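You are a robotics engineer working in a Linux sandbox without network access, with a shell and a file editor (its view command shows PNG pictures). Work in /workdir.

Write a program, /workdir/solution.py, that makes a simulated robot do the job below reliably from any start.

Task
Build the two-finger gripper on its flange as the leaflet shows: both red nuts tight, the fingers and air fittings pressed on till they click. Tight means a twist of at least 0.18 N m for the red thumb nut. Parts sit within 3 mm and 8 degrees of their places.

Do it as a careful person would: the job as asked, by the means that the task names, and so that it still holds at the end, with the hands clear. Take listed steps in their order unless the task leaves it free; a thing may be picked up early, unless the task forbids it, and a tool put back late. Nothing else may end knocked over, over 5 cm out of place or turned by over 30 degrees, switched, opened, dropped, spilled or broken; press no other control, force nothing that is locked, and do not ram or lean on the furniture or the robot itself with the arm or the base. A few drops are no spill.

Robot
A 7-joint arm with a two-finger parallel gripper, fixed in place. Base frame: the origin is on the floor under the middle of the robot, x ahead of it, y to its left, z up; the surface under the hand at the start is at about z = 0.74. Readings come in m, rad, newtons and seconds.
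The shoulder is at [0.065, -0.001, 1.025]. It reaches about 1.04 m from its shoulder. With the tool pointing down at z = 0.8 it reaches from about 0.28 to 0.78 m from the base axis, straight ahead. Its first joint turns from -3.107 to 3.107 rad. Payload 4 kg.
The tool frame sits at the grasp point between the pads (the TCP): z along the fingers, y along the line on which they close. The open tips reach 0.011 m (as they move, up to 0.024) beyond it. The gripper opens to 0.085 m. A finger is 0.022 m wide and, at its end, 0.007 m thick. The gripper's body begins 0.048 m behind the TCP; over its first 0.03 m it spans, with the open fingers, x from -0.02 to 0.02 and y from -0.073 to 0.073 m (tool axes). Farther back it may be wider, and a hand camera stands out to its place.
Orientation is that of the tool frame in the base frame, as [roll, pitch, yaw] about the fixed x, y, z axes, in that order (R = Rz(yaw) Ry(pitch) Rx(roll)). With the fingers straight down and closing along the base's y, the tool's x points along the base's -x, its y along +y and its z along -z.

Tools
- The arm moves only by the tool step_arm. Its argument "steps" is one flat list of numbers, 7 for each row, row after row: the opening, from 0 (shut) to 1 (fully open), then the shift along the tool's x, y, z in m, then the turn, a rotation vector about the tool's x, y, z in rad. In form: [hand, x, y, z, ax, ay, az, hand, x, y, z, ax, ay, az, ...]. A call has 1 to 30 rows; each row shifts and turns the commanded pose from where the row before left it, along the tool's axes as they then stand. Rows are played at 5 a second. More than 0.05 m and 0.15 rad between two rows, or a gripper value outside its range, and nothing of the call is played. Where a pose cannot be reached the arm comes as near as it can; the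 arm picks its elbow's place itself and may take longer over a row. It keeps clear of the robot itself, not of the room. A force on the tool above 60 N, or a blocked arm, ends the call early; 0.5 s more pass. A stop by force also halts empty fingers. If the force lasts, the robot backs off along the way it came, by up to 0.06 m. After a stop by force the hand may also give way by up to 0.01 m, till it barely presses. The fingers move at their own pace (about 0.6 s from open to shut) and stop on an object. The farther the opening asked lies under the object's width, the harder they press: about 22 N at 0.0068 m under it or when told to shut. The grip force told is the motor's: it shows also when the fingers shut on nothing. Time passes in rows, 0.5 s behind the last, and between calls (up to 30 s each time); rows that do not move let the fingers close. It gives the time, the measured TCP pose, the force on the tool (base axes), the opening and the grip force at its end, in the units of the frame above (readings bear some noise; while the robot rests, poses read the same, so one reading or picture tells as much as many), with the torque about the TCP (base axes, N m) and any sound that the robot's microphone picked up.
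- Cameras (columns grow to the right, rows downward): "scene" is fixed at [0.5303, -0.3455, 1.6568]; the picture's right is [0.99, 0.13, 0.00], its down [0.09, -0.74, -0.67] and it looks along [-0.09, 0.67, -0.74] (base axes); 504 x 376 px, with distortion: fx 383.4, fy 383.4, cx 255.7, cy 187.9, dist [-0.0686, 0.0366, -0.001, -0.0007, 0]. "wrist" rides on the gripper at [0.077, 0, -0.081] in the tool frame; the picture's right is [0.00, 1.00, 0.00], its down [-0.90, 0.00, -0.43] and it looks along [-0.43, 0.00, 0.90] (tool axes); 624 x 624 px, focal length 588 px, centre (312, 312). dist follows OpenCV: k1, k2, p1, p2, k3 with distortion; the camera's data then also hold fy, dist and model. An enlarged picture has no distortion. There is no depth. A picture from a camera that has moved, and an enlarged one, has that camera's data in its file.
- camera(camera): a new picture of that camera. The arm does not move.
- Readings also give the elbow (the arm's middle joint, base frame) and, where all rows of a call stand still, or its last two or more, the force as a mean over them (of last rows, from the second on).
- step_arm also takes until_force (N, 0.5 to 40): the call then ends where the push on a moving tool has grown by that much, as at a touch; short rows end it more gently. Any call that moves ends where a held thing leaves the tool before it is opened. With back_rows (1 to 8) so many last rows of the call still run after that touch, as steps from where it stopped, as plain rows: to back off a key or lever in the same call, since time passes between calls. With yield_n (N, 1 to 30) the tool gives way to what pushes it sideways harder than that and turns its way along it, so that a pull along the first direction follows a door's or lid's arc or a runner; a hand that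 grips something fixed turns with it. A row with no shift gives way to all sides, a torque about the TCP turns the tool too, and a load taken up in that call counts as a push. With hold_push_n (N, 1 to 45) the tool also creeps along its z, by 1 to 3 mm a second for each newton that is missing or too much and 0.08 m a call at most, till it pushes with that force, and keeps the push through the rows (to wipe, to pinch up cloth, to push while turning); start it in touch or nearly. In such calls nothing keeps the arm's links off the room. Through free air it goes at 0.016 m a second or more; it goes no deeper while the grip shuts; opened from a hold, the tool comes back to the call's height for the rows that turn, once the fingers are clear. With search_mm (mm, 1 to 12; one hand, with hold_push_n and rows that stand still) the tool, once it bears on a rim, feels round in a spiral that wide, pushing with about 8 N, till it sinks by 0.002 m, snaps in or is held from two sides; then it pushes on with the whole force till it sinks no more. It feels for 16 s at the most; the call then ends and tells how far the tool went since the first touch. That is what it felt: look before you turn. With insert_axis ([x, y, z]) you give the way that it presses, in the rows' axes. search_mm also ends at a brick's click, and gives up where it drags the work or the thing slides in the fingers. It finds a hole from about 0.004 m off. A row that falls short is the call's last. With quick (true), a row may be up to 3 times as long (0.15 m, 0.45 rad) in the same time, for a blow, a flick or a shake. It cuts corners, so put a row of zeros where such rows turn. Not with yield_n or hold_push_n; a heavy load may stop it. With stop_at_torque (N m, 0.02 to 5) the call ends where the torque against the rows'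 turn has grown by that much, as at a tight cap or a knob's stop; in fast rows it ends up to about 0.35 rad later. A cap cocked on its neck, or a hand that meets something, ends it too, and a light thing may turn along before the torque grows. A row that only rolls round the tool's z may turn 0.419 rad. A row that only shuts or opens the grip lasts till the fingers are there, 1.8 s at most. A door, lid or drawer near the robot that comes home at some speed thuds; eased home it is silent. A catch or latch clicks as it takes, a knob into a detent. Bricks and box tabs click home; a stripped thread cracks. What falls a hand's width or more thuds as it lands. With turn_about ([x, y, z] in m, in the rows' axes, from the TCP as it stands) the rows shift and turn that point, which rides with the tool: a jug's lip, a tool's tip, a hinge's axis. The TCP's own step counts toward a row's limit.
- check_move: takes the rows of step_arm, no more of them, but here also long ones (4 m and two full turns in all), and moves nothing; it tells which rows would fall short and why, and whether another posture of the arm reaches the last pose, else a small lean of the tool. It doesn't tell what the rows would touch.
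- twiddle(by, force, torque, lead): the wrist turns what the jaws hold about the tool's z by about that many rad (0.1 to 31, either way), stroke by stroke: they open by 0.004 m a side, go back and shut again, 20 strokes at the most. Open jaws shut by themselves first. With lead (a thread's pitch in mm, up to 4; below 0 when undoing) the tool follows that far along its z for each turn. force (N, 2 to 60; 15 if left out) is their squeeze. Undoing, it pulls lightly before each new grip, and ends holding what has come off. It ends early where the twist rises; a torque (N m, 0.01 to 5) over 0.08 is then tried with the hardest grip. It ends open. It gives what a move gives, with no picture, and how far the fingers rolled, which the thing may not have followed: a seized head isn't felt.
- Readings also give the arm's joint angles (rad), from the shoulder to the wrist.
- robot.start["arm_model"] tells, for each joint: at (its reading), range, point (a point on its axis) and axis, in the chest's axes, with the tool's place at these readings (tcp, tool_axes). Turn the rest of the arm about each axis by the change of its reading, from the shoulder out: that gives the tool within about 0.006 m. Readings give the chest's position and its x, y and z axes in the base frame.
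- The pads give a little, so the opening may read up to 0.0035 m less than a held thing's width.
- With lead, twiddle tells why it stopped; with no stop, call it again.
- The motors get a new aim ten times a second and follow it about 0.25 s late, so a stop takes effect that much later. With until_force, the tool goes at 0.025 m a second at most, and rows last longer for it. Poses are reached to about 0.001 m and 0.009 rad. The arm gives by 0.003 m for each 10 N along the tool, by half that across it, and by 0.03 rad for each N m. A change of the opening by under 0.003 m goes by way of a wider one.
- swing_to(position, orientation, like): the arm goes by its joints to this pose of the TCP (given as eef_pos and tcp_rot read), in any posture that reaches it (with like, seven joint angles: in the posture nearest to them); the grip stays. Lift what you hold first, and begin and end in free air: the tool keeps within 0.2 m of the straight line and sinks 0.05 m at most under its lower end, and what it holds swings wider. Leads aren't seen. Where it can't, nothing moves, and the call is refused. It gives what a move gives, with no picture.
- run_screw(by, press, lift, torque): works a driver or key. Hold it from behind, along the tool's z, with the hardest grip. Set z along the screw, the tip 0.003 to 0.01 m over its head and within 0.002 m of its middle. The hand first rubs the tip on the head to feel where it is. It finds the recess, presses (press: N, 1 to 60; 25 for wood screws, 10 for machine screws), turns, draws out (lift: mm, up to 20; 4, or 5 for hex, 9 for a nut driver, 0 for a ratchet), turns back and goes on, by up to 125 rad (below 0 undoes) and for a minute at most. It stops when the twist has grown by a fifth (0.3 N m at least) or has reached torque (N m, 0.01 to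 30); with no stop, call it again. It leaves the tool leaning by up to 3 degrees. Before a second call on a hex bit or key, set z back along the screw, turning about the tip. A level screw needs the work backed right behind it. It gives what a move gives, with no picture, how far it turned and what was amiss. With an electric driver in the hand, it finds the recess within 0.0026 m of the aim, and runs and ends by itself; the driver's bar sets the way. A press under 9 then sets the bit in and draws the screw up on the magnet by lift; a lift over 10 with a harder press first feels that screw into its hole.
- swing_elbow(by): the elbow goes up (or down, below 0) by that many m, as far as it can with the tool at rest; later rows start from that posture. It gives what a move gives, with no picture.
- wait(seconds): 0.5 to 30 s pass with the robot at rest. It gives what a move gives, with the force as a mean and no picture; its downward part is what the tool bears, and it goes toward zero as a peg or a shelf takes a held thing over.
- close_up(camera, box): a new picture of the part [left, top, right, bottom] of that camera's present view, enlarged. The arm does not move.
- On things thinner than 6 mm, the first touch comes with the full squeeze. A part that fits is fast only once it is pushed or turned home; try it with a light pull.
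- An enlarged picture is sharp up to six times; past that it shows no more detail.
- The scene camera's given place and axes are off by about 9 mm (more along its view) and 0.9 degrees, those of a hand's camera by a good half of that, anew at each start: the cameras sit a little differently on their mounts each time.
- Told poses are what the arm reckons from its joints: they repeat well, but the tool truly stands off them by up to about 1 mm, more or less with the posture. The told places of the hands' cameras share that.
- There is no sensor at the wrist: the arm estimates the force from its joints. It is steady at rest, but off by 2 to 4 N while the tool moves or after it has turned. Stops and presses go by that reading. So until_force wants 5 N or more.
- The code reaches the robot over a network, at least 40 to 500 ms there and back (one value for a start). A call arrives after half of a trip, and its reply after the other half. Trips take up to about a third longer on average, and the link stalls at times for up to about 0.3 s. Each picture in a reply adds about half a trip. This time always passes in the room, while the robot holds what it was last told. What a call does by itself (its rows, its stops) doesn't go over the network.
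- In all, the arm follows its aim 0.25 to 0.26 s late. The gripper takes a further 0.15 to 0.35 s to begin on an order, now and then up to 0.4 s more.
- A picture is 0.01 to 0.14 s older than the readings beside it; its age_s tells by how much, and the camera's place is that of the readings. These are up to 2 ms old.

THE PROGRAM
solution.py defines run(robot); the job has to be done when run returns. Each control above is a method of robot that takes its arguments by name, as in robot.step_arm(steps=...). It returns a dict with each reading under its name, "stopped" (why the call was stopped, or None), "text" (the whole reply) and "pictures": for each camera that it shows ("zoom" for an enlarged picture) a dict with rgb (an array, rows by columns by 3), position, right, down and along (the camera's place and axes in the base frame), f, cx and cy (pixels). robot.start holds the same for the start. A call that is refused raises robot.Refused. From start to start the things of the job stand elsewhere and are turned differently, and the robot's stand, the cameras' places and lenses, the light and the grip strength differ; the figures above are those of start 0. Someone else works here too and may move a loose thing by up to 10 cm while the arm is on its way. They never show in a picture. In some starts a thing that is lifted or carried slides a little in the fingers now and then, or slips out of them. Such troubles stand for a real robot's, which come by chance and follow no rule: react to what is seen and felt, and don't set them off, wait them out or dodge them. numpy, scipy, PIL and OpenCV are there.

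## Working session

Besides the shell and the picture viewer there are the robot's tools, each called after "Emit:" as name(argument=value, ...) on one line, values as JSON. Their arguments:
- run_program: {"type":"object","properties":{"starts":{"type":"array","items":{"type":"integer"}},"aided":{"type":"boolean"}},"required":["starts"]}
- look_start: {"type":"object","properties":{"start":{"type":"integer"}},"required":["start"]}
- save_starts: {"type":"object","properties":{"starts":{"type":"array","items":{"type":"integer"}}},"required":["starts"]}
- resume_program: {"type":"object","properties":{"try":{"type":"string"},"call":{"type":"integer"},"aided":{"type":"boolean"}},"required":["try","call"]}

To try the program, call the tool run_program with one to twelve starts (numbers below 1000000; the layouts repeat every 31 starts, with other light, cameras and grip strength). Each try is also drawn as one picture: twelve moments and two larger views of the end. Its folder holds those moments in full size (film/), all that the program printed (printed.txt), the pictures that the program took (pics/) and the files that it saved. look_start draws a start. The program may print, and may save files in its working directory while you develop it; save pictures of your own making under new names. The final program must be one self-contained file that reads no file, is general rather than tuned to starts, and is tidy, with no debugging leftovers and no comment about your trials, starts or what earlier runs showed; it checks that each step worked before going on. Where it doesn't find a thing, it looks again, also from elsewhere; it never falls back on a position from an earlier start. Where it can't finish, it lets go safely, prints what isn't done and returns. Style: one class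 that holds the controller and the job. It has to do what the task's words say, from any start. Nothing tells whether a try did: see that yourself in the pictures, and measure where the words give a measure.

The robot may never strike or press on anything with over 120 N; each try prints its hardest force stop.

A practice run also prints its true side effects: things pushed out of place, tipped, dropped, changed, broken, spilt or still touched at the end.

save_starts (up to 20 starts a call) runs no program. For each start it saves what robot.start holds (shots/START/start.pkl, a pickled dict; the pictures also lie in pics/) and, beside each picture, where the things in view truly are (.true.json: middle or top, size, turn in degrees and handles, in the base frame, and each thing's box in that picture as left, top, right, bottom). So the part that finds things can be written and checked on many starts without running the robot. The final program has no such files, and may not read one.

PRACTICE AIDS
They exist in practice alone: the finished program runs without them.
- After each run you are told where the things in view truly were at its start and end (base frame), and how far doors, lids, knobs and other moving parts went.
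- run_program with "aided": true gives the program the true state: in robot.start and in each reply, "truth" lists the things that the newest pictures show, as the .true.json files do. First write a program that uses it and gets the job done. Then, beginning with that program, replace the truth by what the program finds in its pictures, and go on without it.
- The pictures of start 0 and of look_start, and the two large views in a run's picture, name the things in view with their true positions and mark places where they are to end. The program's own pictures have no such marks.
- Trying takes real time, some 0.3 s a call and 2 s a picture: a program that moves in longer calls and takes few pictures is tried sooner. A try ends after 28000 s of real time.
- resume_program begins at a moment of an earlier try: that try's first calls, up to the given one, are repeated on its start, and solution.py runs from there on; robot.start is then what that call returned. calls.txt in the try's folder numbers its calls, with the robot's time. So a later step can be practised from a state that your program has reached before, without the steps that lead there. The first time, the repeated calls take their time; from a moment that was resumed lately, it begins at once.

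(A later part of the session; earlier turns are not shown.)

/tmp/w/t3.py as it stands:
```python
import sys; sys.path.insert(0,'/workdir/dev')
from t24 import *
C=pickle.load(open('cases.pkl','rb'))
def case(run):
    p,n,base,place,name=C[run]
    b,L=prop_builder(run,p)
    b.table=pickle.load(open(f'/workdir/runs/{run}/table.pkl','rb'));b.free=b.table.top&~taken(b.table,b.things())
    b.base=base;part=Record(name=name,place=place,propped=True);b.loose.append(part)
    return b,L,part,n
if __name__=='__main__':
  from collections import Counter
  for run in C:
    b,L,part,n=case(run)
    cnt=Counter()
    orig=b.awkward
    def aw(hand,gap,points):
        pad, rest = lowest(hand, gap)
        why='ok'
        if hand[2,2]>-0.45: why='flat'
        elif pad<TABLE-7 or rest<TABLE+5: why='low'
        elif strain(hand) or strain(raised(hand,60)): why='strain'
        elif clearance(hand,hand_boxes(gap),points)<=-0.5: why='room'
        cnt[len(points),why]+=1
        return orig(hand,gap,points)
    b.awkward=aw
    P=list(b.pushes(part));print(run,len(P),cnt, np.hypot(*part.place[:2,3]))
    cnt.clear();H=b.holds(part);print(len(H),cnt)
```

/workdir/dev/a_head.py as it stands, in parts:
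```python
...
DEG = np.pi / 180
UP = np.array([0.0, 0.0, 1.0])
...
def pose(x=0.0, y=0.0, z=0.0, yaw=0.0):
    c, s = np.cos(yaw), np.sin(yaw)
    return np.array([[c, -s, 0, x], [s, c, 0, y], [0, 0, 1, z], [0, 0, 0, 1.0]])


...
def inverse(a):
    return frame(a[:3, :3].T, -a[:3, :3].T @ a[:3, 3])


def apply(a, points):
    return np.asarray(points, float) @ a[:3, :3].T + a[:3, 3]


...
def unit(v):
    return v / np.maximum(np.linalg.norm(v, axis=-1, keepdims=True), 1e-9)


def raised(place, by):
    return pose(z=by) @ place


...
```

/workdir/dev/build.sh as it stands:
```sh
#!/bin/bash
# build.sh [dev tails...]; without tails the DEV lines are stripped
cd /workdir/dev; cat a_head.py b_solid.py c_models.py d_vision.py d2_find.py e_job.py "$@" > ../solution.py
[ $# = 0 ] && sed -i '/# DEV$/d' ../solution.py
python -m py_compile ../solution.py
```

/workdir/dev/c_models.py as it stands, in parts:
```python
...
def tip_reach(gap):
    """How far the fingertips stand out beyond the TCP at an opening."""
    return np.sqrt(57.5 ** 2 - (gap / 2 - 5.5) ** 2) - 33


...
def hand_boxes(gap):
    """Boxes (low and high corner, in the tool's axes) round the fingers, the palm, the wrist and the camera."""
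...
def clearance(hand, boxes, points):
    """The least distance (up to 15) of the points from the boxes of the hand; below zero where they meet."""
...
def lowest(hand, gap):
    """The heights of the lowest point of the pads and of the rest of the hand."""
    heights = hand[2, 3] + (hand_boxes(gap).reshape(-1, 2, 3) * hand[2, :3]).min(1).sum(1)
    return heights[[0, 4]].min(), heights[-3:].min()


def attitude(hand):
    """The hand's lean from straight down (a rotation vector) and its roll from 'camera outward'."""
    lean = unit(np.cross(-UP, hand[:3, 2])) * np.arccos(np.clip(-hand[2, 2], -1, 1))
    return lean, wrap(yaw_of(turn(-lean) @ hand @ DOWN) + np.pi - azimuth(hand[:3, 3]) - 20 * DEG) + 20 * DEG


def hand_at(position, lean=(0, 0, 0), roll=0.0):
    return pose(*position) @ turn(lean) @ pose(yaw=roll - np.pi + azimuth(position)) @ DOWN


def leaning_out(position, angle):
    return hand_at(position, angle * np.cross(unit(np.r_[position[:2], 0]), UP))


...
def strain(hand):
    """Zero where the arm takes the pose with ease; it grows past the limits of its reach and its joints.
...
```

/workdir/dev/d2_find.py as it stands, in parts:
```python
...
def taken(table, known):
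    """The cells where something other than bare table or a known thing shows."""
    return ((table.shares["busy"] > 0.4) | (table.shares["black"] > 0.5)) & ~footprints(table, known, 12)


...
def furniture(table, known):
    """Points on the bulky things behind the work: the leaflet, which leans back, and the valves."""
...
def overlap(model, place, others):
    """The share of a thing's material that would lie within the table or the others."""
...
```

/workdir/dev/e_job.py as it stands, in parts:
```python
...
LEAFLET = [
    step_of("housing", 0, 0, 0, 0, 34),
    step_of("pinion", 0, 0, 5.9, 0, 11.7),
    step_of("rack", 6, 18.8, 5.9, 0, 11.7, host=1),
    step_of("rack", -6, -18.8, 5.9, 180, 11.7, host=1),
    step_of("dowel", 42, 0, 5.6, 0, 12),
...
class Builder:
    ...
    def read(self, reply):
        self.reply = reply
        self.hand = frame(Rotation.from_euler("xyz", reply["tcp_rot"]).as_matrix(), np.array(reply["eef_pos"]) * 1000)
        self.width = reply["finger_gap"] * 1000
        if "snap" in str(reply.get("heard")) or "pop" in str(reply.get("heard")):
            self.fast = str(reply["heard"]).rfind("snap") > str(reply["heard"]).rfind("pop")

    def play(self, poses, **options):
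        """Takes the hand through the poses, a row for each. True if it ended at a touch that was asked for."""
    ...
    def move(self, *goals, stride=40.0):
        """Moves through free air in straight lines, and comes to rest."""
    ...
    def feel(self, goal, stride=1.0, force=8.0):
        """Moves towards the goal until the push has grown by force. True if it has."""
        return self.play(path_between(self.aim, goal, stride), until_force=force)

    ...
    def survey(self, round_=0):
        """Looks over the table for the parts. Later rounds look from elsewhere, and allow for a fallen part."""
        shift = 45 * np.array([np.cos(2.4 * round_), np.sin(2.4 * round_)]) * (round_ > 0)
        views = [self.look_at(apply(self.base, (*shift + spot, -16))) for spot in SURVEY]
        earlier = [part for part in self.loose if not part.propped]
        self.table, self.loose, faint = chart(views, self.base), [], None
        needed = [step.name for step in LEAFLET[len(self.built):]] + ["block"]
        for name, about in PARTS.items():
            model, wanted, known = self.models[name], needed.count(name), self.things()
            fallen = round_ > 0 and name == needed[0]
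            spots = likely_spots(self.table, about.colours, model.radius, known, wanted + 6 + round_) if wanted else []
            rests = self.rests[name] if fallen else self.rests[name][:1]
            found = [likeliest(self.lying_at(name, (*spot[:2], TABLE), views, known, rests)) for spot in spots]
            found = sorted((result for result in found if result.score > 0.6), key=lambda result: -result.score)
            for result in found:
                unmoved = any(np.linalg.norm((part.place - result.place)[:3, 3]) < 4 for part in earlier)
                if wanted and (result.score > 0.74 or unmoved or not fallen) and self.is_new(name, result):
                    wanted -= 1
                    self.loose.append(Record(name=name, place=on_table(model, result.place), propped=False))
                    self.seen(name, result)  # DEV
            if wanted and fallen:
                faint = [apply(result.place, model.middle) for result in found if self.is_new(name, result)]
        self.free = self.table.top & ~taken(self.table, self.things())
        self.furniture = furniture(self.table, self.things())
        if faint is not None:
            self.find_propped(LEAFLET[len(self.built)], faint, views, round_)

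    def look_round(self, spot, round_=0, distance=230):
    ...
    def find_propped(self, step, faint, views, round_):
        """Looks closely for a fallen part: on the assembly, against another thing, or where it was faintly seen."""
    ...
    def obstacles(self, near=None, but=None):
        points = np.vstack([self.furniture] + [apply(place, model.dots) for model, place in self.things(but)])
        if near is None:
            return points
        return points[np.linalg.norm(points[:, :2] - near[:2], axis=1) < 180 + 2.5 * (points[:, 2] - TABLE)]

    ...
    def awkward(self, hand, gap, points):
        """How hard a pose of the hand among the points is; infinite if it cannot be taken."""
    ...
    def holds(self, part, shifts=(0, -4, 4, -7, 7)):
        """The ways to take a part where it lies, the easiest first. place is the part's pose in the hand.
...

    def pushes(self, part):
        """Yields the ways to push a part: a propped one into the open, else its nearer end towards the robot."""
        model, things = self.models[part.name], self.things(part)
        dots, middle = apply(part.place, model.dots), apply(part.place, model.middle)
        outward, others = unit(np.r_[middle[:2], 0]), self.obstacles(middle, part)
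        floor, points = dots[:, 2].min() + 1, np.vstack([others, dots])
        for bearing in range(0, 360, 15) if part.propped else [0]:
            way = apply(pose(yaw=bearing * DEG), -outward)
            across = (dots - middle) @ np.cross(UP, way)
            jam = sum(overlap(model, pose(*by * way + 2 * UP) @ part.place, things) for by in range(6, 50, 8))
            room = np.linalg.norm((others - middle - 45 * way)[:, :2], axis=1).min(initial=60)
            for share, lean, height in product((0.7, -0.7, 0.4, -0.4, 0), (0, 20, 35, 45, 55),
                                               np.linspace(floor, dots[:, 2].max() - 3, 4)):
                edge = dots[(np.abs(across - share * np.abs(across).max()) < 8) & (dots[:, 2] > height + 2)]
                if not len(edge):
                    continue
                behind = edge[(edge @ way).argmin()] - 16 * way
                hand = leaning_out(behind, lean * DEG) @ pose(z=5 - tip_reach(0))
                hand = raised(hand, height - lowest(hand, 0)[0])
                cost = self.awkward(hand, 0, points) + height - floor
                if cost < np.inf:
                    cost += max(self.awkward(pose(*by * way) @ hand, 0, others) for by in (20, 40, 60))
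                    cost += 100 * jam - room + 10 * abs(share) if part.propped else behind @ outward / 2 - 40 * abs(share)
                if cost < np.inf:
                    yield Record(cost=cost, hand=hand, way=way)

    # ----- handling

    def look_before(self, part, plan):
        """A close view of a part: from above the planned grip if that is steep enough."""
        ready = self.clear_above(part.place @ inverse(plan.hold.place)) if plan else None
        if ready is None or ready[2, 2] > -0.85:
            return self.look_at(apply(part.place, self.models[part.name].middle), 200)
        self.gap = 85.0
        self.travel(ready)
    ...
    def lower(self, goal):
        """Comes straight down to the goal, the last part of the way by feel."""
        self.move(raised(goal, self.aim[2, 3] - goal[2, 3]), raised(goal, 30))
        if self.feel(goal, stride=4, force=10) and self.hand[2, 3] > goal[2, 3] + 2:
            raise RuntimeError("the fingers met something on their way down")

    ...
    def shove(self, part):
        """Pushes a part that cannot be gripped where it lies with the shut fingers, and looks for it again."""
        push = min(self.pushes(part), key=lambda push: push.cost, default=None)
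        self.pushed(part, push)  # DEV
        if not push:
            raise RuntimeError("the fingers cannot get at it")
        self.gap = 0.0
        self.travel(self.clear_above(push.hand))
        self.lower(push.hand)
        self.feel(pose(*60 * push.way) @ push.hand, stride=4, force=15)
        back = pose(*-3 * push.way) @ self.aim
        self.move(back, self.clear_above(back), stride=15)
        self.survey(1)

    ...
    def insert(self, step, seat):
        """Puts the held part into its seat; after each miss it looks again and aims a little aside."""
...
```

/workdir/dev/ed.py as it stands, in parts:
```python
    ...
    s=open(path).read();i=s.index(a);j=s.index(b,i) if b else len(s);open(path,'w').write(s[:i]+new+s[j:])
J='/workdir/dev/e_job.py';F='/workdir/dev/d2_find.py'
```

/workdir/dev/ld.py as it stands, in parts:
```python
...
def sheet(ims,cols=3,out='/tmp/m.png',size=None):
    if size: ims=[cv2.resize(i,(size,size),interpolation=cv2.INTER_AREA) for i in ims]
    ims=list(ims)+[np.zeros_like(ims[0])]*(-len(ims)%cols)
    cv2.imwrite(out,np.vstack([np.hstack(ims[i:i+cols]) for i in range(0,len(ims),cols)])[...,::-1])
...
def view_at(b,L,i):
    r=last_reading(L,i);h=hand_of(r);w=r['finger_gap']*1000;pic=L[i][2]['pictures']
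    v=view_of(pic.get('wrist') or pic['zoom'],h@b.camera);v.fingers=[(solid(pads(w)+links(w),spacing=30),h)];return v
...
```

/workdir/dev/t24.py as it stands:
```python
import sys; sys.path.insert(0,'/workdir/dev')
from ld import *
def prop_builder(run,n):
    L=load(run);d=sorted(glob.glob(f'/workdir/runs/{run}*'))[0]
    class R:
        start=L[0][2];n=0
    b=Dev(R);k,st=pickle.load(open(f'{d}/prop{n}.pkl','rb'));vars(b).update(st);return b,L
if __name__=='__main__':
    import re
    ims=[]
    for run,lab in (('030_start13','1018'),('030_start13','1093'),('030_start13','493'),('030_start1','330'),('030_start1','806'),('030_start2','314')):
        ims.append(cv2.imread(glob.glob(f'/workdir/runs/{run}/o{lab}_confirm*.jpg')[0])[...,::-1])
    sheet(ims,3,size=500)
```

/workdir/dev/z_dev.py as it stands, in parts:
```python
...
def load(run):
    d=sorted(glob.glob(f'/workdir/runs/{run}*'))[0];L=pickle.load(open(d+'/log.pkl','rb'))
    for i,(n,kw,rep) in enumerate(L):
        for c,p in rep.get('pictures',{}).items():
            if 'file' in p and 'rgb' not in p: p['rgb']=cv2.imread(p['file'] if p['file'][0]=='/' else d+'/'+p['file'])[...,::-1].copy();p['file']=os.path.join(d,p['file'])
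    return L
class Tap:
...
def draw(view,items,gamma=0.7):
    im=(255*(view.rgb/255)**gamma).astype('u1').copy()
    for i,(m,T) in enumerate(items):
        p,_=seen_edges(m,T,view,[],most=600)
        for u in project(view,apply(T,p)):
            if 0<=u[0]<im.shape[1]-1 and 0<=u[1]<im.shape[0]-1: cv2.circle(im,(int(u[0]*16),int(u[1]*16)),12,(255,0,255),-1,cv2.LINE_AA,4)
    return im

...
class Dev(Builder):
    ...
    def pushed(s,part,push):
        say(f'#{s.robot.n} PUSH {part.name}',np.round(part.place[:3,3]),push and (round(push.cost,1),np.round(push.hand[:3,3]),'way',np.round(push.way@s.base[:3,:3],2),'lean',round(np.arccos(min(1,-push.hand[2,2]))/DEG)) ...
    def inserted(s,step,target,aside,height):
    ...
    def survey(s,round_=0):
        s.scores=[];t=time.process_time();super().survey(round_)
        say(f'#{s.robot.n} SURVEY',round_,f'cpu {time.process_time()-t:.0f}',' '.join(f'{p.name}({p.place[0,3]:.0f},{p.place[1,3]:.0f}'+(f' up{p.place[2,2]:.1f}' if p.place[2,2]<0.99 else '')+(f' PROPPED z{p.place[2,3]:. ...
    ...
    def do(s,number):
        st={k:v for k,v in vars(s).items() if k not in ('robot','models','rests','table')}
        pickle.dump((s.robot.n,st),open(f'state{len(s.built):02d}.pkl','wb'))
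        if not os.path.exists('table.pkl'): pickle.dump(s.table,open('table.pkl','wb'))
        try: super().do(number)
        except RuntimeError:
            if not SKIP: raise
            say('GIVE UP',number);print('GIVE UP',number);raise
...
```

```bash
cd /tmp/w; cat > t4.py <<'EOF'
from t3 import *
b,L,part,n=case('032_start69')
F=apply(inverse(b.base),b.furniture);print(len(F),F.min(0),F.max(0))
print([(p.name,np.round(apply(inverse(b.base),p.place[:3,3]))) for p in b.loose])
mid=apply(part.place,b.models['housing'].middle)
for roll in (0,90,-90,170):
  for y in (-10,10,30,50):
    h=hand_at(apply(b.base,(-20,y,5+tip_reach(0))),roll=roll*DEG)
    others=b.obstacles(mid,part)
    print(roll,y,round(strain(h),1),round(clearance(h,hand_boxes(0),others),1),round(clearance(h,hand_boxes(0),b.furniture),1))
v=view_at(b,L,[i for i in range(n+1) if L[i][0]=='camera'][-3])
v2=view_at(b,L,[i for i in range(n+1) if L[i][0]=='camera'][-1])
sheet([draw(x,[(b.models['housing'],part.place)]) for x in (v,v2)],2)
EOF
python t4.py
```

```text
6175 [-223.45   24.43  -16.61] [636.53 369.56 247.48]
[('block', array([-235., -120.,  -17.])), ('cover', array([290.,  70., -16.])), ('nut', array([264., -50., -16.])), ('nut', array([  66., -127.,  -17.])), ('tip', array([ 167., -140.,  -16.])), ('tip', array([ 257., -105.,  -16.])), ('pinion', array([-20., 149., -17.])), ('sensor', array([ -79., -175.,  -17.])), ('fitting', array([-233.,  154.,  -17.])), ('finger', array([182., -78., -16.])), ('finger', array([154.,  86., -16.])), ('dowel', array([-369., -185.,  -17.])), ('dowel', array([ -32., -164.,  -17.])), ('rack', array([ -60., -119.,  -17.])), ('rack', array([-289.,  -58.,  -17.])), ('housing', array([-20.,  67.,  -7.]))]
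0 -10 0 -22.2 -22.2
0 10 0 -22.2 -22.2
0 30 0 -22.2 -22.2
0 50 0 -22.2 -22.2
90 -10 0 -13.8 -13.8
90 10 0 -13.9 -13.9
90 30 0 -15.1 -15.1
90 50 0 -22.2 -22.2
-90 -10 0 -13.8 -13.8
-90 10 0 -13.9 -13.9
-90 30 0 -13.9 -13.9
-90 50 0 -16.9 -16.9
170 -10 0 -6.2 -6.2
170 10 0 -11.2 -11.2
170 30 0 -13.9 -13.9
170 50 0 -13.9 -13.9
```

View /tmp/m.png

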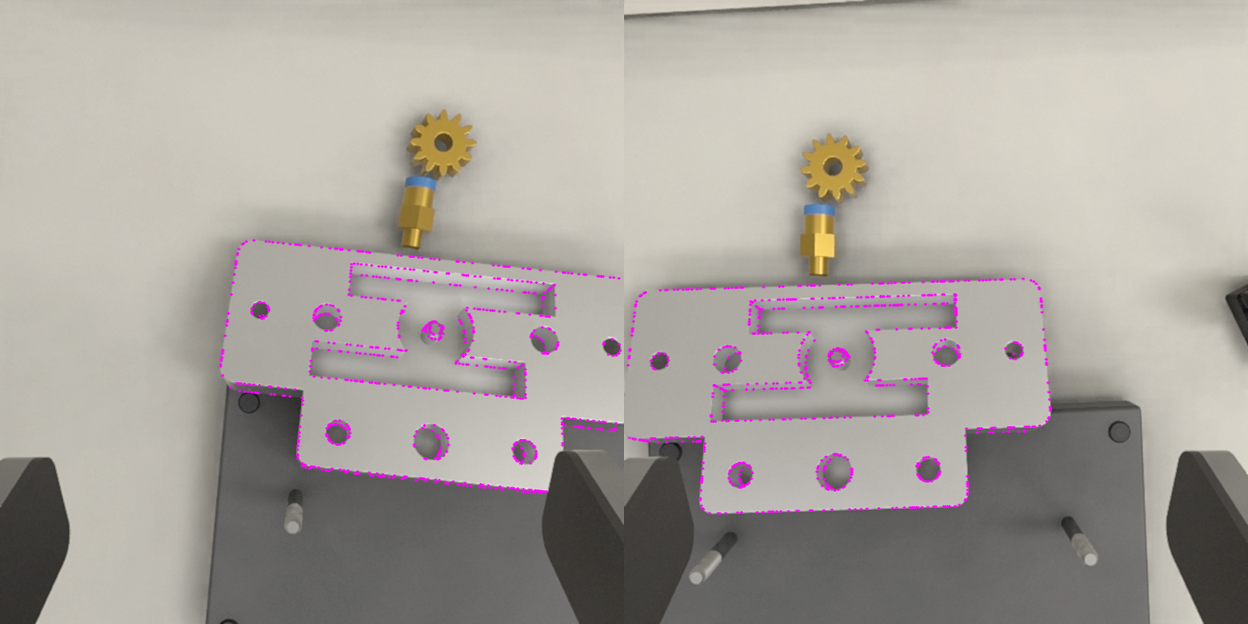

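```bash
cd /workdir/dev; cat ed.py; cp e_job.py e_job_v6.py; cat > /tmp/w/e.py <<'EOF'
import sys; sys.path.insert(0,'/workdir/dev')
p='/workdir/dev/e_job.py'; s=open(p).read()
def sub(a,b):
    global s
    assert s.count(a)==1,(s.count(a),a); s=s.replace(a,b)
def between(a,b,new):
    global s
    i=s.index(a); j=s.index(b,i); s=s[:i]+new+s[j:]
sub('''        self.free = self.table.top & ~taken(self.table, self.things())
        self.furniture = furniture(self.table, self.things())
        if faint is not None:
            self.find_propped(LEAFLET[len(self.built)], faint, views, round_)
''','''        self.map_unknown()
        if faint is not None:
            self.find_propped(LEAFLET[len(self.built)], faint, views, round_)
            self.map_unknown()

    def map_unknown(self):
        """Notes what else the chart shows, besides the known things."""
        self.free = self.table.top & ~taken(self.table, self.things())
        self.furniture = furniture(self.table, self.things())
''')
between('    def pushes(self, part):','    # ----- handling','''    def contacts(self, part, way, points):
        """Yields the poses of the shut hand, among the points, from which it can move a part one way.

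        It pushes from behind, as low as it can; a propped part may also be drawn along by its top.
        """
        model = self.models[part.name]
        dots, middle = apply(part.place, model.dots), apply(part.place, model.middle)
        across, floor = (dots - middle) @ np.cross(UP, way), dots[:, 2].min() + 1
        leans = (0, 20) if part.propped else (0, 20, 35, 45, 55)
        for share, lean, height in product((0.7, -0.7, 0.4, -0.4, 0), leans, np.linspace(floor, dots[:, 2].max() - 3, 4)):
            edge = dots[(np.abs(across - share * np.abs(across).max()) < 8) & (dots[:, 2] > height + 2)]
            if len(edge):
                behind = edge[(edge @ way).argmin()] - 16 * way
                hand = leaning_out(behind, lean * DEG) @ pose(z=5 - tip_reach(0))
                hand = raised(hand, height - lowest(hand, 0)[0])
                cost = 10 * abs(share) if part.propped else -behind @ way / 2 - 40 * abs(share)
                yield Record(hand=hand, cost=cost + height - floor + self.awkward(hand, 0, np.vstack([points, dots])), drags=False)
        top = dots[(dots[:, 2] - 0.3 * np.linalg.norm((dots - middle)[:, :2], axis=1)).argmax()]
        for roll in range(-90, 91, 30) if part.propped else ():
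            hand = hand_at(top + tip_reach(0) * UP, roll=roll * DEG)
            yield Record(hand=hand, cost=60 + self.awkward(hand, 0, points), drags=True)

    def pushes(self, part):
        """Yields the ways to move a part: a propped one into the open, else its nearer end towards the robot."""
        model, things = self.models[part.name], self.things(part)
        middle = apply(part.place, model.middle)
        points = self.obstacles(middle, part)
        for bearing in range(0, 360, 15) if part.propped else [0]:
            way = apply(pose(yaw=bearing * DEG), -unit(np.r_[middle[:2], 0]))
            jam = sum(overlap(model, pose(*by * way + 2 * UP) @ part.place, things) for by in range(6, 50, 8))
            room = np.linalg.norm((points - middle - 45 * way)[:, :2], axis=1).min(initial=60)
            for push in self.contacts(part, way, points):
                if push.cost < np.inf:
                    free = list(takewhile(lambda by: self.awkward(pose(*by * way) @ push.hand, 0, points) < np.inf,
                                          (10, 20, 30) if push.drags else (15, 30, 45, 60)))
                    if len(free) > 1:
                        push.cost, push.shift = push.cost + 100 * jam - room - free[-1], free[-1] * way
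                        yield push

''')
between('        self.lower(push.hand)\n','        self.move(back,','''        self.lower(raised(push.hand, 5 * push.drags))
        if push.drags and self.feel(raised(push.hand, -8), force=6):
            self.move(raised(self.aim, 1))
        self.feel(pose(*push.shift) @ self.aim, stride=4, force=15)
        back = pose(*-3 * unit(push.shift)) @ self.aim
''')
sub('"""Pushes a part that cannot be gripped','"""Moves a part that cannot be gripped')
open(p,'w').write(s)
p='/workdir/dev/z_dev.py'; s=open(p).read()
sub("np.round(push.way@s.base[:3,:3],2)","np.round(push.shift@s.base[:3,:3],2),push.drags")
open(p,'w').write(s)
EOF
python /tmp/w/e.py; cd /tmp/w; cat > t5.py <<'EOF'
from t3 import *
for run in C:
    b,L,part,n=case(run);b.furniture=b.furniture if run!='032_start69' else furniture(b.table,b.things())
    t=time.process_time();P=sorted(b.pushes(part),key=lambda q:q.cost);print(run,len(P),time.process_time()-t,len(b.holds(part)))
    for q in P[:3]: b.pushed(part,q);print(open('dev.txt').read().splitlines()[-1])
EOF
python t5.py
```

```text
def sub(path,a,b,n=1):
    s=open(path).read();assert s.count(a)>=1,(path,a);open(path,'w').write(s.replace(a,b) if n==0 else s.replace(a,b,n))
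def between(path,a,b,new):
    s=open(path).read();i=s.index(a);j=s.index(b,i) if b else len(s);open(path,'w').write(s[:i]+new+s[j:])
J='/workdir/dev/e_job.py';F='/workdir/dev/d2_find.py'
032_start40 98 4.467249536000001 0
#0 PUSH fitting [494. 259. 762.] (np.float64(1.8), array([480., 250., 794.]), 'way', array([ -1.29, -29.97,   0.25]), True, 'lean', 0)
#0 PUSH fitting [494. 259. 762.] (np.float64(2.6), array([480., 250., 794.]), 'way', array([ -1.29, -29.97,   0.25]), True, 'lean', 0)
#0 PUSH fitting [494. 259. 762.] (np.float64(2.9), array([480., 250., 794.]), 'way', array([  6.51, -29.28,   0.24]), True, 'lean', 0)
032_start69 505 3.0713270040000005 64
#0 PUSH housing [434. 462. 750.] (np.float64(-75.6), array([431., 378., 792.]), 'way', array([-43.8 ,  41.  ,  -0.05]), False, 'lean', 0)
#0 PUSH housing [434. 462. 750.] (np.float64(-72.4), array([426., 374., 794.]), 'way', array([-43.8 ,  41.  ,  -0.05]), False, 'lean', 20)
#0 PUSH housing [434. 462. 750.] (np.float64(-71.1), array([468., 375., 792.]), 'way', array([-31.7 ,  50.94,  -0.04]), False, 'lean', 0)
030_start6 373 2.7313394010000014 2
#0 PUSH finger [331. 369. 806.] (np.float64(-48.7), array([350., 323., 810.]), 'way', array([-59.96,  -2.27,   0.05]), False, 'lean', 0)
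#0 PUSH finger [331. 369. 806.] (np.float64(-47.9), array([356., 381., 823.]), 'way', array([-13.33, -58.5 ,   0.16]), False, 'lean', 0)
#0 PUSH finger [331. 369. 806.] (np.float64(-44.7), array([350., 323., 810.]), 'way', array([-59.96,  -2.27,   0.05]), False, 'lean', 0)
```

```bash
cd /workdir/runs; ls; grep -h INSERT 031_start*/dev.txt | awk '{print}' | cut -c1-200 | head -40
```

```text
028_start10
028_start11
028_start12
028_start13
028_start14
028_start3
028_start8
028_start9
029_start0
029_start1
029_start13
029_start2
029_start4
029_start5
029_start6
029_start7
030_start1
030_start13
030_start2
030_start6
031_start105
031_start31
031_start35
031_start36
031_start38
031_start44
031_start46
031_start63
031_start64
031_start68
031_start72
031_start96
032_start32
032_start34
032_start39
032_start40
032_start42
032_start45
032_start66
032_start69
#60 INSERT housing aside [0. 0.] height 0.24 clicked False shift [0. 0.] off [0.28 0.17] F [-0.4, -1.1, 1.5]
#78 INSERT pinion aside [0. 0.] height 6.34 clicked False shift [0. 0.] off [-0.05 -0.61] F [-0.7, -0.7, 2.6]
#98 INSERT rack aside [0. 0.] height -0.36 clicked False shift [-0.03 -0.35] off [-0.47  0.3 ] F [-1.3, 0.0, 3.7]
#119 INSERT rack aside [0. 0.] height 11.42 clicked False shift [0.21 0.35] off [ 0.09 -0.35] F [-1.6, 0.7, 1.3]
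#126 INSERT rack aside [ 0.2 -0.4] height -0.31 clicked False shift [ 0.41 -0.05] off [-0.48 -0.01] F [0.6, 0.1, 4.5]
#147 INSERT dowel aside [0. 0.] height 2.21 clicked False shift [0. 0.] off [-0.39  0.15] F [0.6, -0.2, 1.2]
#173 INSERT dowel aside [0. 0.] height 2.17 clicked False shift [0. 0.] off [ 0.08 -0.06] F [0.3, -0.4, 1.5]
#190 INSERT cover aside [0. 0.] height 0.44 clicked False shift [0. 0.] off [0.62 0.43] F [0.3, 1.2, 1.5]
#208 INSERT nut aside [0. 0.] height 6.09 clicked False shift [0. 0.] off [-0.45 -0.23] F [0.1, 0.4, -0.3]
#242 INSERT nut aside [0. 0.] height 5.83 clicked False shift [0. 0.] off [0.24 0.17] F [-0.5, -0.9, -0.6]
#272 INSERT finger aside [0. 0.] height -0.26 clicked True shift [-0.8  -0.15] off [0.53 0.11] F [-1.0, -0.9, 5.3]
#296 INSERT finger aside [0. 0.] height 8.18 clicked False shift [0.17 0.51] off [ 0.32 -0.92] F [0.3, 1.2, -0.3]
#303 INSERT finger aside [ 0.  -0.2] height -0.45 clicked True shift [0.17 0.31] off [ 0.01 -0.15] F [-0.4, -1.2, 6.0]
#323 INSERT tip aside [0. 0.] height 0.13 clicked False shift [-0.44  0.59] off [0.18 0.33] F [0.3, -1.5, 7.2]
#343 INSERT tip aside [0. 0.] height 0.19 clicked False shift [0.4 0.9] off [-0.58 -1.12] F [-0.6, -0.3, 5.3]
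#362 INSERT fitting aside [0. 0.] height -0.34 clicked True shift [0. 0.] off [-0.73 -0.27] F [-0.7, -1.5, 1.6]
#381 INSERT fitting aside [0. 0.] height -0.55 clicked True shift [0. 0.] off [-0.59 -0.27] F [0.6, -0.9, 0.4]
#400 INSERT sensor aside [0. 0.] height -0.19 clicked False shift [0. 0.] off [0.15 0.11] F [0.6, -1.3, 5.2]
#61 INSERT housing aside [0. 0.] height -0.02 clicked False shift [0. 0.] off [ 0.07 -0.13] F [0.2, 1.5, -2.1]
#79 INSERT pinion aside [0. 0.] height 5.65 clicked False shift [0. 0.] off [ 0.12 -0.37] F [-0.4, -0.4, 1.0]
#99 INSERT rack aside [0. 0.] height -0.20 clicked False shift [-0.02 -0.35] off [-0.41  0.08] F [0.2, -1.1, 0.5]
#119 INSERT rack aside [0. 0.] height 10.89 clicked False shift [0.11 0.35] off [ 0.07 -0.31] F [-1.0, -0.1, -1.2]
#126 INSERT rack aside [ 0.  -0.5] height -0.30 clicked False shift [ 0.12 -0.15] off [-0.01 -0.59] F [-0.9, 0.6, 3.9]
#145 INSERT dowel aside [0. 0.] height 0.99 clicked False shift [0. 0.] off [0.48 0.04] F [1.5, 1.2, 0.8]
#164 INSERT dowel aside [0. 0.] height 1.35 clicked False shift [0. 0.] off [ 0.41 -0.37] F [2.1, 0.4, -1.3]
#182 INSERT cover aside [0. 0.] height 0.44 clicked False shift [0. 0.] off [0.9  0.33] F [-0.6, 1.4, 4.1]
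#201 INSERT nut aside [0. 0.] height 6.14 clicked False shift [0. 0.] off [-0.66 -0.04] F [0.9, 1.3, 0.4]
#265 INSERT nut aside [0. 0.] height 6.26 clicked False shift [0. 0.] off [-0.39  0.62] F [-1.1, -0.6, 1.2]
#295 INSERT finger aside [0. 0.] height 0.72 clicked True shift [-0.98  0.83] off [-0.07 -0.81] F [-1.5, -3.2, 3.7]
#319 INSERT finger aside [0. 0.] height -0.77 clicked True shift [-0.08  0.63] off [0.59 0.38] F [-1.3, 0.2, 4.4]
#339 INSERT tip aside [0. 0.] height 0.19 clicked False shift [-1.31  0.41] off [ 0.53 -0.14] F [-0.2, -1.8, 4.5]
#359 INSERT tip aside [0. 0.] height -0.24 clicked False shift [-0.55  0.45] off [ 0.51 -0.07] F [1.9, 1.3, 2.0]
#378 INSERT fitting aside [0. 0.] height -0.76 clicked True shift [0. 0.] off [0.09 0.07] F [-0.2, -0.4, 5.7]
#400 INSERT fitting aside spiral height 7.13 clicked False shift [0. 0.] off [ 0.52 -0.33] F [-0.5, -0.6, 1.5]
#401 INSERT fitting aside [0. 0.] height -0.68 clicked True shift [0. 0.] off [0.02 1.04] F [-0.4, -1.4, 1.3]
#423 INSERT sensor aside [0. 0.] height -0.60 clicked False shift [0. 0.] off [-0.02 -0.35] F [0.9, 0.2, 4.2]
#58 INSERT housing aside [0. 0.] height 0.43 clicked False shift [0. 0.] off [-0.2   0.31] F [0.5, 1.4, -2.6]
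#136 INSERT pinion aside [0. 0.] height 6.08 clicked False shift [0. 0.] off [ 0.29 -0.49] F [0.1, -0.5, 0.5]
#156 INSERT rack aside [0. 0.] height -0.22 clicked False shift [ 0.02 -0.35] off [-0.02  0.44] F [-0.5, 0.1, 5.6]
#176 INSERT rack aside [0. 0.] height 10.91 clicked False shift [-0.03  0.35] off [-0.26 -0.26] F [-0.1, -0.6, -0.5]
```

```bash
cd /workdir/dev; python - <<'EOF'
from ed import *
sub(J,"            self.move(raised(self.aim, 1))\n","            self.play([raised(self.aim, -2)])\n")
EOF
cat > z_res.py <<'EOF'
def run(robot):
    np.set_printoptions(suppress=True,linewidth=200,legacy='1.25')
    robot=Tap(robot);real=robot.start
    robot.start=pickle.load(open('/workdir/shots/0/start.pkl','rb'))
    b=Dev(robot)
    try:
        d=glob.glob(f'/workdir/runs/{RES[0]}*')[0]
        n,st=pickle.load(open(f'{d}/prop{RES[1]}.pkl','rb'));vars(b).update(st);b.table=pickle.load(open(f'{d}/table.pkl','rb'));robot.n=n
        b.survey(1)
        for k in range(len(b.built),min(16,len(b.built)+RES[2])): b.do(k)
    except Exception: traceback.print_exc()
    finally:
        pickle.dump(robot.log,open('log.pkl','wb'));print('END t',b.reply['t'],'calls',robot.n,'built',len(b.built))
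EOF
echo "RES=('032_start40',594,1)" > z_r.py; ./build.sh z_dev.py z_res.py z_r.py; sed -n 590,598p ../runs/032_start40/calls.txt | cut -c1-150; grep -n "^#59[0-9]" ../runs/032_start40/dev.txt | cut -c1-200
```

```text
590 1298.1 s step_arm
591 1298.2 s camera
592 1299.5 s step_arm
593 1301.7 s step_arm
594 1301.8 s camera
595 1308.3 s step_arm
596 1310.8 s step_arm
597 1310.8 s camera
598 1312.1 s step_arm
185:#594 FIND PROPPED faint []
```

Emit:
resume_program(try="032_start40", call=593)

```text
start 40: the program ran to its end; ended at 1641 s after 209 calls; force stops 0; side effects: none; picture: runs/033_start40/film.png
truly, at the start (base frame, m): gripper housing middle [0.379, 0.49, 0.749], turned 53.0 degrees; brass pinion middle [0.663, 0.272, 0.746], turned -162.0 degrees; gripper cover middle [0.718, 0.097, 0.744], turned -106.0 degrees; toothed rack middle [0.267, 0.551, 0.755], turned -112.0 degrees; dowel pin middle [0.171, 0.388, 0.75], turned 53.0 degrees; finger tip middle [0.463, 0.196, 0.749], turned 83.0 degrees; toothed rack middle [0.543, 0.412, 0.755], turned -42.0 degrees; dowel pin middle [0.247, 0.498, 0.75], turned -128.0 degrees; finger tip middle [0.555, 0.045, 0.749], turned 172.0 degrees; jaw sensor middle [0.365, 0.327, 0.757], turned -72.0 degrees; snap-on finger middle [0.394, 0.251, 0.764], turned 80.0 degrees; red thumb nut middle [0.603, 0.253, 0.747], turned -175.0 degrees; air fitting middle [0.364, 0.677, 0.754], turned 130.0 degrees; snap-on finger middle [0.477, 0.111, 0.764], turned -17.0 degrees; red thumb nut middle [0.591, 0.348, 0.747], turned 90.0 degrees; air fitting middle [0.389, 0.181, 0.754], turned -111.0 degrees
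truly, at the end (base frame, m): gripper housing middle [0.463, 0.321, 0.765], turned -45.0 degrees; gripper cover middle [0.472, 0.331, 0.778], turned -45.0 degrees; toothed rack middle [0.488, 0.339, 0.777], turned -45.0 degrees; dowel pin middle [0.502, 0.301, 0.772], turned 21.0 degrees; finger tip middle [0.454, 0.349, 0.83], turned -45.0 degrees; toothed rack middle [0.456, 0.323, 0.777], turned 134.0 degrees; finger tip middle [0.49, 0.313, 0.83], turned -135.0 degrees; jaw sensor middle [0.365, 0.327, 0.757], turned -72.0 degrees; snap-on finger middle [0.448, 0.342, 0.807], turned 135.0 degrees; red thumb nut middle [0.52, 0.282, 0.789], turned 160.0 degrees; air fitting middle [0.466, 0.276, 0.781], turned 75.0 degrees; snap-on finger middle [0.497, 0.32, 0.807], turned -45.0 degrees; red thumb nut middle [0.424, 0.378, 0.789], turned 79.0 degrees; air fitting middle [0.558, 0.416, 0.747], turned -53.0 degrees; parts block middle [0.221, 0.412, 0.747], turned -45.0 degrees; gripper leaflet middle [0.657, 0.564, 0.873], turned -44.0 degrees
END t 1640.6 calls 803 built 14
```

```bash
cd /workdir/runs/033_start40; cut -c1-220 dev.txt | head -70; cat printed.txt
```

```text
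#624 FIND PROPPED faint []
#633 base: score 0.90 n 574 d [-0.08 -0.58 -0.16] [-0.  0. -0.]
#633 propped fitting: score 0.83 n 459 d [ -0.6    0.17 -17.72] [ 108.3   29.  -110.3]
#642 confirm fitting: score 0.79 n 413 d [-0.24  0.34 -0.71] [2.  1.2 0.8]
#642 SURVEY 1 cpu 15 block(220,412)0.95 sensor(365,327)0.72 fitting(364,677)0.81 fitting(493,259 up0.0 PROPPED z762)
#642 PLAN fitting none [493. 259. 762.]
#642 PUSH fitting [493. 259. 762.] (1.4, array([480., 250., 794.]), 'way', array([ -1.3 , -29.97,   0.25]), True, 'lean', 0)
#681 FIND PROPPED faint []
#690 base: score 0.94 n 604 d [0.19 0.09 0.03] [-0.  0. -0.]
#690 propped fitting: score 0.81 n 462 d [ -0.95  -1.53 -18.02] [ 107.1   30.3 -108.6]
#699 confirm fitting: score 0.84 n 446 d [-0.02  0.41  0.37] [2.4 0.3 0.3]
#699 SURVEY 1 cpu 16 block(220,412)0.93 sensor(365,327)0.75 fitting(364,677)0.81 fitting(493,260 up-0.0 PROPPED z763)
#699 PLAN fitting none [493. 260. 763.]
#699 PUSH fitting [493. 260. 763.] (-29.5, array([451., 252., 788.]), 'way', array([39.86, 20.88, -0.16]), False, 'lean', 0)
#736 FIND PROPPED faint []
#745 base: score 0.90 n 602 d [ 0.13 -0.19  0.04] [-0.  0. -0.]
#745 propped fitting: score 0.85 n 368 d [  2.23   1.59 -16.83] [ 91.4  54.2 -85.9]
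#754 confirm fitting: score 0.90 n 393 d [-0.3  -0.11 -0.34] [-1.5  2.7 -0.3]
#754 SURVEY 1 cpu 16 block(220,411)0.95 sensor(365,326)0.74 fitting(364,677)0.82 fitting(502,259 up-0.0 PROPPED z763)
#754 PLAN fitting t 1553.7 at [502. 259. 763.] up -0.01 cost 5.1/5.1 gap 25.5 pt (0, 0, 15.5) lean 0/0 roll 36/-0 PARK
#759 picked gap 16.0 force 33.4
#764 held fitting: score 0.92 n 854 d [-0.23  0.01  0.01] [0.2 1.1 0.2]
#768 PLAN fitting t 1582.3 at [364. 677. 740.] up 1.00 cost 3.1/6.1 gap 25.5 pt (0, 0, 15.5) lean 15/15 roll 11/-14 PARK
#771 guess fitting[0.82, 0.81, 0.09, 0.08, 0.82, 0.78, 0.8, 0.81, 0.76, 0.72]: score 0.82 n 101 d [-0.16 -0.28 -0.  ] [ 0.  -0.  -2.1]
#772 loose fitting[(0.94,582),(0.94,582),(0.94,582),(0.94,582),(0.94,582),(0.94,582),(0.94,582),(0.77,518)]: score 0.94 n 582 d [-0.14 -0.18 -0.02] [-0.   0.  -3.2]
#775 picked gap 14.1 force 34.0
#780 held fitting: score 0.92 n 552 d [-0.07  0.01  0.16] [ 0.5 -0.5 -0. ]
#784 PLAN fitting t 1611.2 at [499. 474. 740.] up 1.00 cost 0.1/10.2 gap 25.5 pt (0, 0, 15.5) lean 0/0 roll 16/14 
#787 guess fitting[0.88, 0.89, 0.17, 0.15, 0.88, 0.89, 0.89, 0.89, 0.89, 0.68]: score 0.89 n 109 d [-0.1  -0.65 -0.01] [ 0.  -0.  60.2]
#788 loose fitting[(0.93,606),(0.94,606),(0.93,606),(0.94,606),(0.94,606),(0.94,606),(0.94,606)]: score 0.93 n 606 d [-0.12 -0.59 -0.04] [-0.   0.  -0.1]
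#791 picked gap 16.0 force 33.8
#796 held fitting: score 0.92 n 592 d [-0.08  0.01  0.18] [-0.3 -0.5  0. ]
#796 base: score 0.94 n 486 d [-0.27  0.17 -0.15] [-0.  -0.1  0. ]
#798   t 1635.6 heard snap stop stopped in row 14: the force on the tool changed by as much as was asked; the commanded pose now lies on the row's line, as far along as the tool got gap 16.0 at [466. 276. 800.] F [-0.6, 
#798 INSERT fitting aside [0. 0.] height 0.27 clicked True shift [0. 0.] off [ 0.26 -0.18] F [-0.6, 0.2, 0.5]
#802 base: score 0.94 n 508 d [ 0.18 -0.24 -0.24] [-0.   0.   0.1]
#803 built fitting: score 0.93 n 586 d [ 0.06  0.04 -0.03] [-0.6  0.   0.1]
END t 1640.6 calls 803 built 14
```

View /workdir/runs/033_start40/film.png

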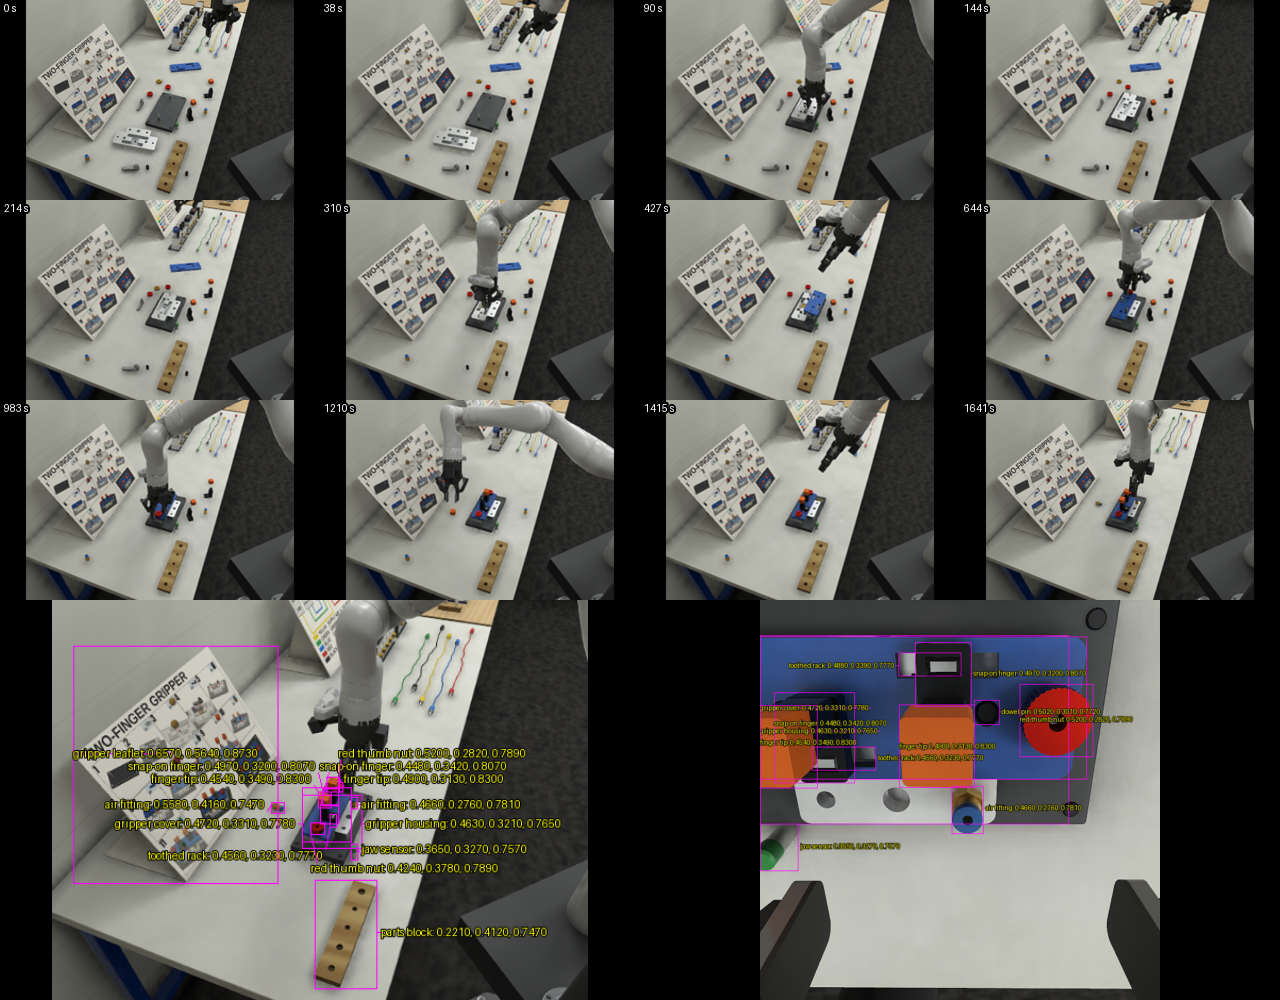

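```bash
cd /tmp/w; cat > t6.py <<'EOF'
import pickle,numpy as np,sys
L=pickle.load(open(sys.argv[1],'rb'))
off=int(sys.argv[2])
for i in range(int(sys.argv[3]),int(sys.argv[4])):
    n,kw,r=L[i-off]
    if 'eef_pos' in r: print(i,n,len(kw.get('steps',[]))//7,{k:v for k,v in kw.items() if k!='steps'},np.round(np.array(r['eef_pos'])*1000,1),r['ft_force'],r['finger_gap'],(r['stopped'] or '')[:30])
EOF
python t6.py /workdir/runs/033_start40/log.pkl 594 642 653;python t6.py /workdir/runs/033_start40/log.pkl 594 699 708
```

```text
643 step_arm 3 {} [501.3 228.5 890.6] [1.3, -0.6, 1.4] 0.0 
644 step_arm 7 {} [479.8 250.5 854.1] [-0.6, 0.9, -0.4] 0.0 
645 step_arm 4 {} [480.1 250.5 829. ] [0.0, 0.8, -0.8] 0.0 
646 step_arm 8 {'until_force': 10} [480.  250.4 798.3] [-0.5, -0.2, 0.9] 0.0 
647 step_arm 13 {'until_force': 6} [480.5 250.7 793.5] [0.5, 0.3, 1.2] 0.0 stopped in row 10: the force o
648 step_arm 1 {} [480.5 250.7 793.4] [-0.5, -0.6, 4.6] 0.0 
649 step_arm 8 {'until_force': 15} [458.3 229.8 792.1] [-0.3, -0.3, -0.4] 0.0 
650 step_arm 7 {} [461.1 231.7 851.5] [-0.4, -0.7, -1.1] 0.0 
651 step_arm 3 {} [461.1 231.6 851.3] [-0.4, -0.6, -1.6] 0.0851 
652 step_arm 10 {} [ 508.9  415.4 1039.5] [0.1, -2.3, 0.5] 0.0851 
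700 step_arm 3 {} [500.3 229.5 889.2] [0.6, -1.2, 0.3] 0.0 
701 step_arm 7 {} [451.  252.1 848.1] [0.7, -0.7, -0.2] 0.0 
702 step_arm 4 {} [451.2 252.5 818. ] [1.1, -1.2, 0.1] 0.0 
703 step_arm 8 {'until_force': 10} [451.1 252.8 787.3] [-1.1, 1.6, -0.6] 0.0 
704 step_arm 12 {'until_force': 15} [462.5 247.  786.1] [-1.3, -1.5, -1.9] 0.0 stopped in row 7: the force on
705 step_arm 7 {} [460.2 249.6 847.4] [-0.1, -0.7, -0.7] 0.0 
706 step_arm 3 {} [460.3 249.6 847.5] [0.2, -1.3, -0.2] 0.0851 
707 step_arm 10 {} [ 511.4  415.7 1038.8] [-0.3, -2.5, 0.4] 0.0851 
```

```bash
cd /workdir/dev; python - <<'EOF'
from ed import *
between(J,'    def contacts(self, part, way, points):','    # ----- handling','''    def behind(self, part, way):
        """Yields poses of the shut hand from which it can push a part one way, and what each is worth avoiding."""
        model = self.models[part.name]
        dots, middle = apply(part.place, model.dots), apply(part.place, model.middle)
        across, floor = (dots - middle) @ np.cross(UP, way), dots[:, 2].min() + 1
        tilts = [(0, roll) for roll in (0, 45, -45, 90)] if part.propped else [(lean, 0) for lean in (0, 20, 35, 45, 55)]
        for share, height in product((0.7, -0.7, 0.4, -0.4, 0), np.linspace(floor, dots[:, 2].max() - 3, 4)):
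            edge = dots[(np.abs(across - share * np.abs(across).max()) < 8) & (dots[:, 2] > height + 2)]
            for lean, roll in tilts if len(edge) else ():
                spot = edge[(edge @ way).argmin()] - 15 * way
                hand = leaning_out(spot, lean * DEG) @ pose(z=5 - tip_reach(0), yaw=roll * DEG)
                cost = height - floor + (10 * abs(share) if part.propped else -spot @ way / 2 - 40 * abs(share))
                yield raised(hand, height - lowest(hand, 0)[0]), cost

    def pushes(self, part):
        """Yields the ways to push a part: a propped one into the open, else its nearer end towards the robot."""
        model, things = self.models[part.name], self.things(part)
        middle = apply(part.place, model.middle)
        others, points = self.obstacles(middle, part), self.obstacles(middle)
        for bearing in range(0, 360, 15) if part.propped else [0]:
            way = apply(pose(yaw=bearing * DEG), -unit(np.r_[middle[:2], 0]))
            jam = sum(overlap(model, pose(*by * way + 2 * UP) @ part.place, things) for by in range(6, 50, 8))
            room = np.linalg.norm((others - middle - 45 * way)[:, :2], axis=1).min(initial=60)
            for hand, cost in self.behind(part, way):
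                cost += self.awkward(hand, 0, points)
                free = list(takewhile(lambda by: self.awkward(pose(*by * way) @ hand, 0, others) < np.inf,
                                      (15, 30, 45, 60) if cost < np.inf else ()))
                if len(free) > 1:
                    yield Record(cost=cost + 100 * jam - room - free[-1], hand=hand, shift=free[-1] * way)

''')
between(J,'        self.lower(raised(push.hand, 5','        back = pose','''        self.lower(push.hand)
        self.feel(pose(*push.shift) @ push.hand, stride=4, force=15)
''')
sub(J,'"""Moves a part that cannot be gripped','"""Pushes a part that cannot be gripped')
sub(J,'and what each is worth avoiding','each with its cost')
sub('/workdir/dev/z_dev.py',",push.drags",",round(attitude(push.hand)[1]/DEG)")
EOF
cd /tmp/w; python t5.py
```

```text
032_start40 77 10.159882513 0
#0 PUSH fitting [494. 259. 762.] (np.float64(-43.3), array([452., 252., 787.]), 'way', array([53.2 , 27.73, -0.22]), 45, 'lean', 0)
#0 PUSH fitting [494. 259. 762.] (np.float64(-39.3), array([452., 252., 787.]), 'way', array([53.2 , 27.73, -0.22]), 45, 'lean', 0)
#0 PUSH fitting [494. 259. 762.] (np.float64(-36.3), array([452., 252., 787.]), 'way', array([53.2 , 27.73, -0.22]), 45, 'lean', 0)
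032_start69 554 5.191129410000002 64
#0 PUSH housing [434. 462. 750.] (np.float64(-75.2), array([431., 379., 792.]), 'way', array([-43.8 ,  41.  ,  -0.05]), -45, 'lean', 0)
#0 PUSH housing [434. 462. 750.] (np.float64(-74.3), array([431., 379., 792.]), 'way', array([-43.8 ,  41.  ,  -0.05]), 45, 'lean', 0)
#0 PUSH housing [434. 462. 750.] (np.float64(-74.2), array([431., 379., 792.]), 'way', array([-43.8 ,  41.  ,  -0.05]), 0, 'lean', 0)
030_start6 633 7.810779161000003 2
#0 PUSH finger [331. 369. 806.] (np.float64(-48.5), array([352., 384., 823.]), 'way', array([  2.27, -59.96,   0.15]), -90, 'lean', 0)
#0 PUSH finger [331. 369. 806.] (np.float64(-48.1), array([349., 324., 810.]), 'way', array([-59.96,  -2.27,   0.05]), 0, 'lean', 0)
#0 PUSH finger [331. 369. 806.] (np.float64(-47.9), array([352., 384., 823.]), 'way', array([  2.27, -59.96,   0.15]), -45, 'lean', 0)
```

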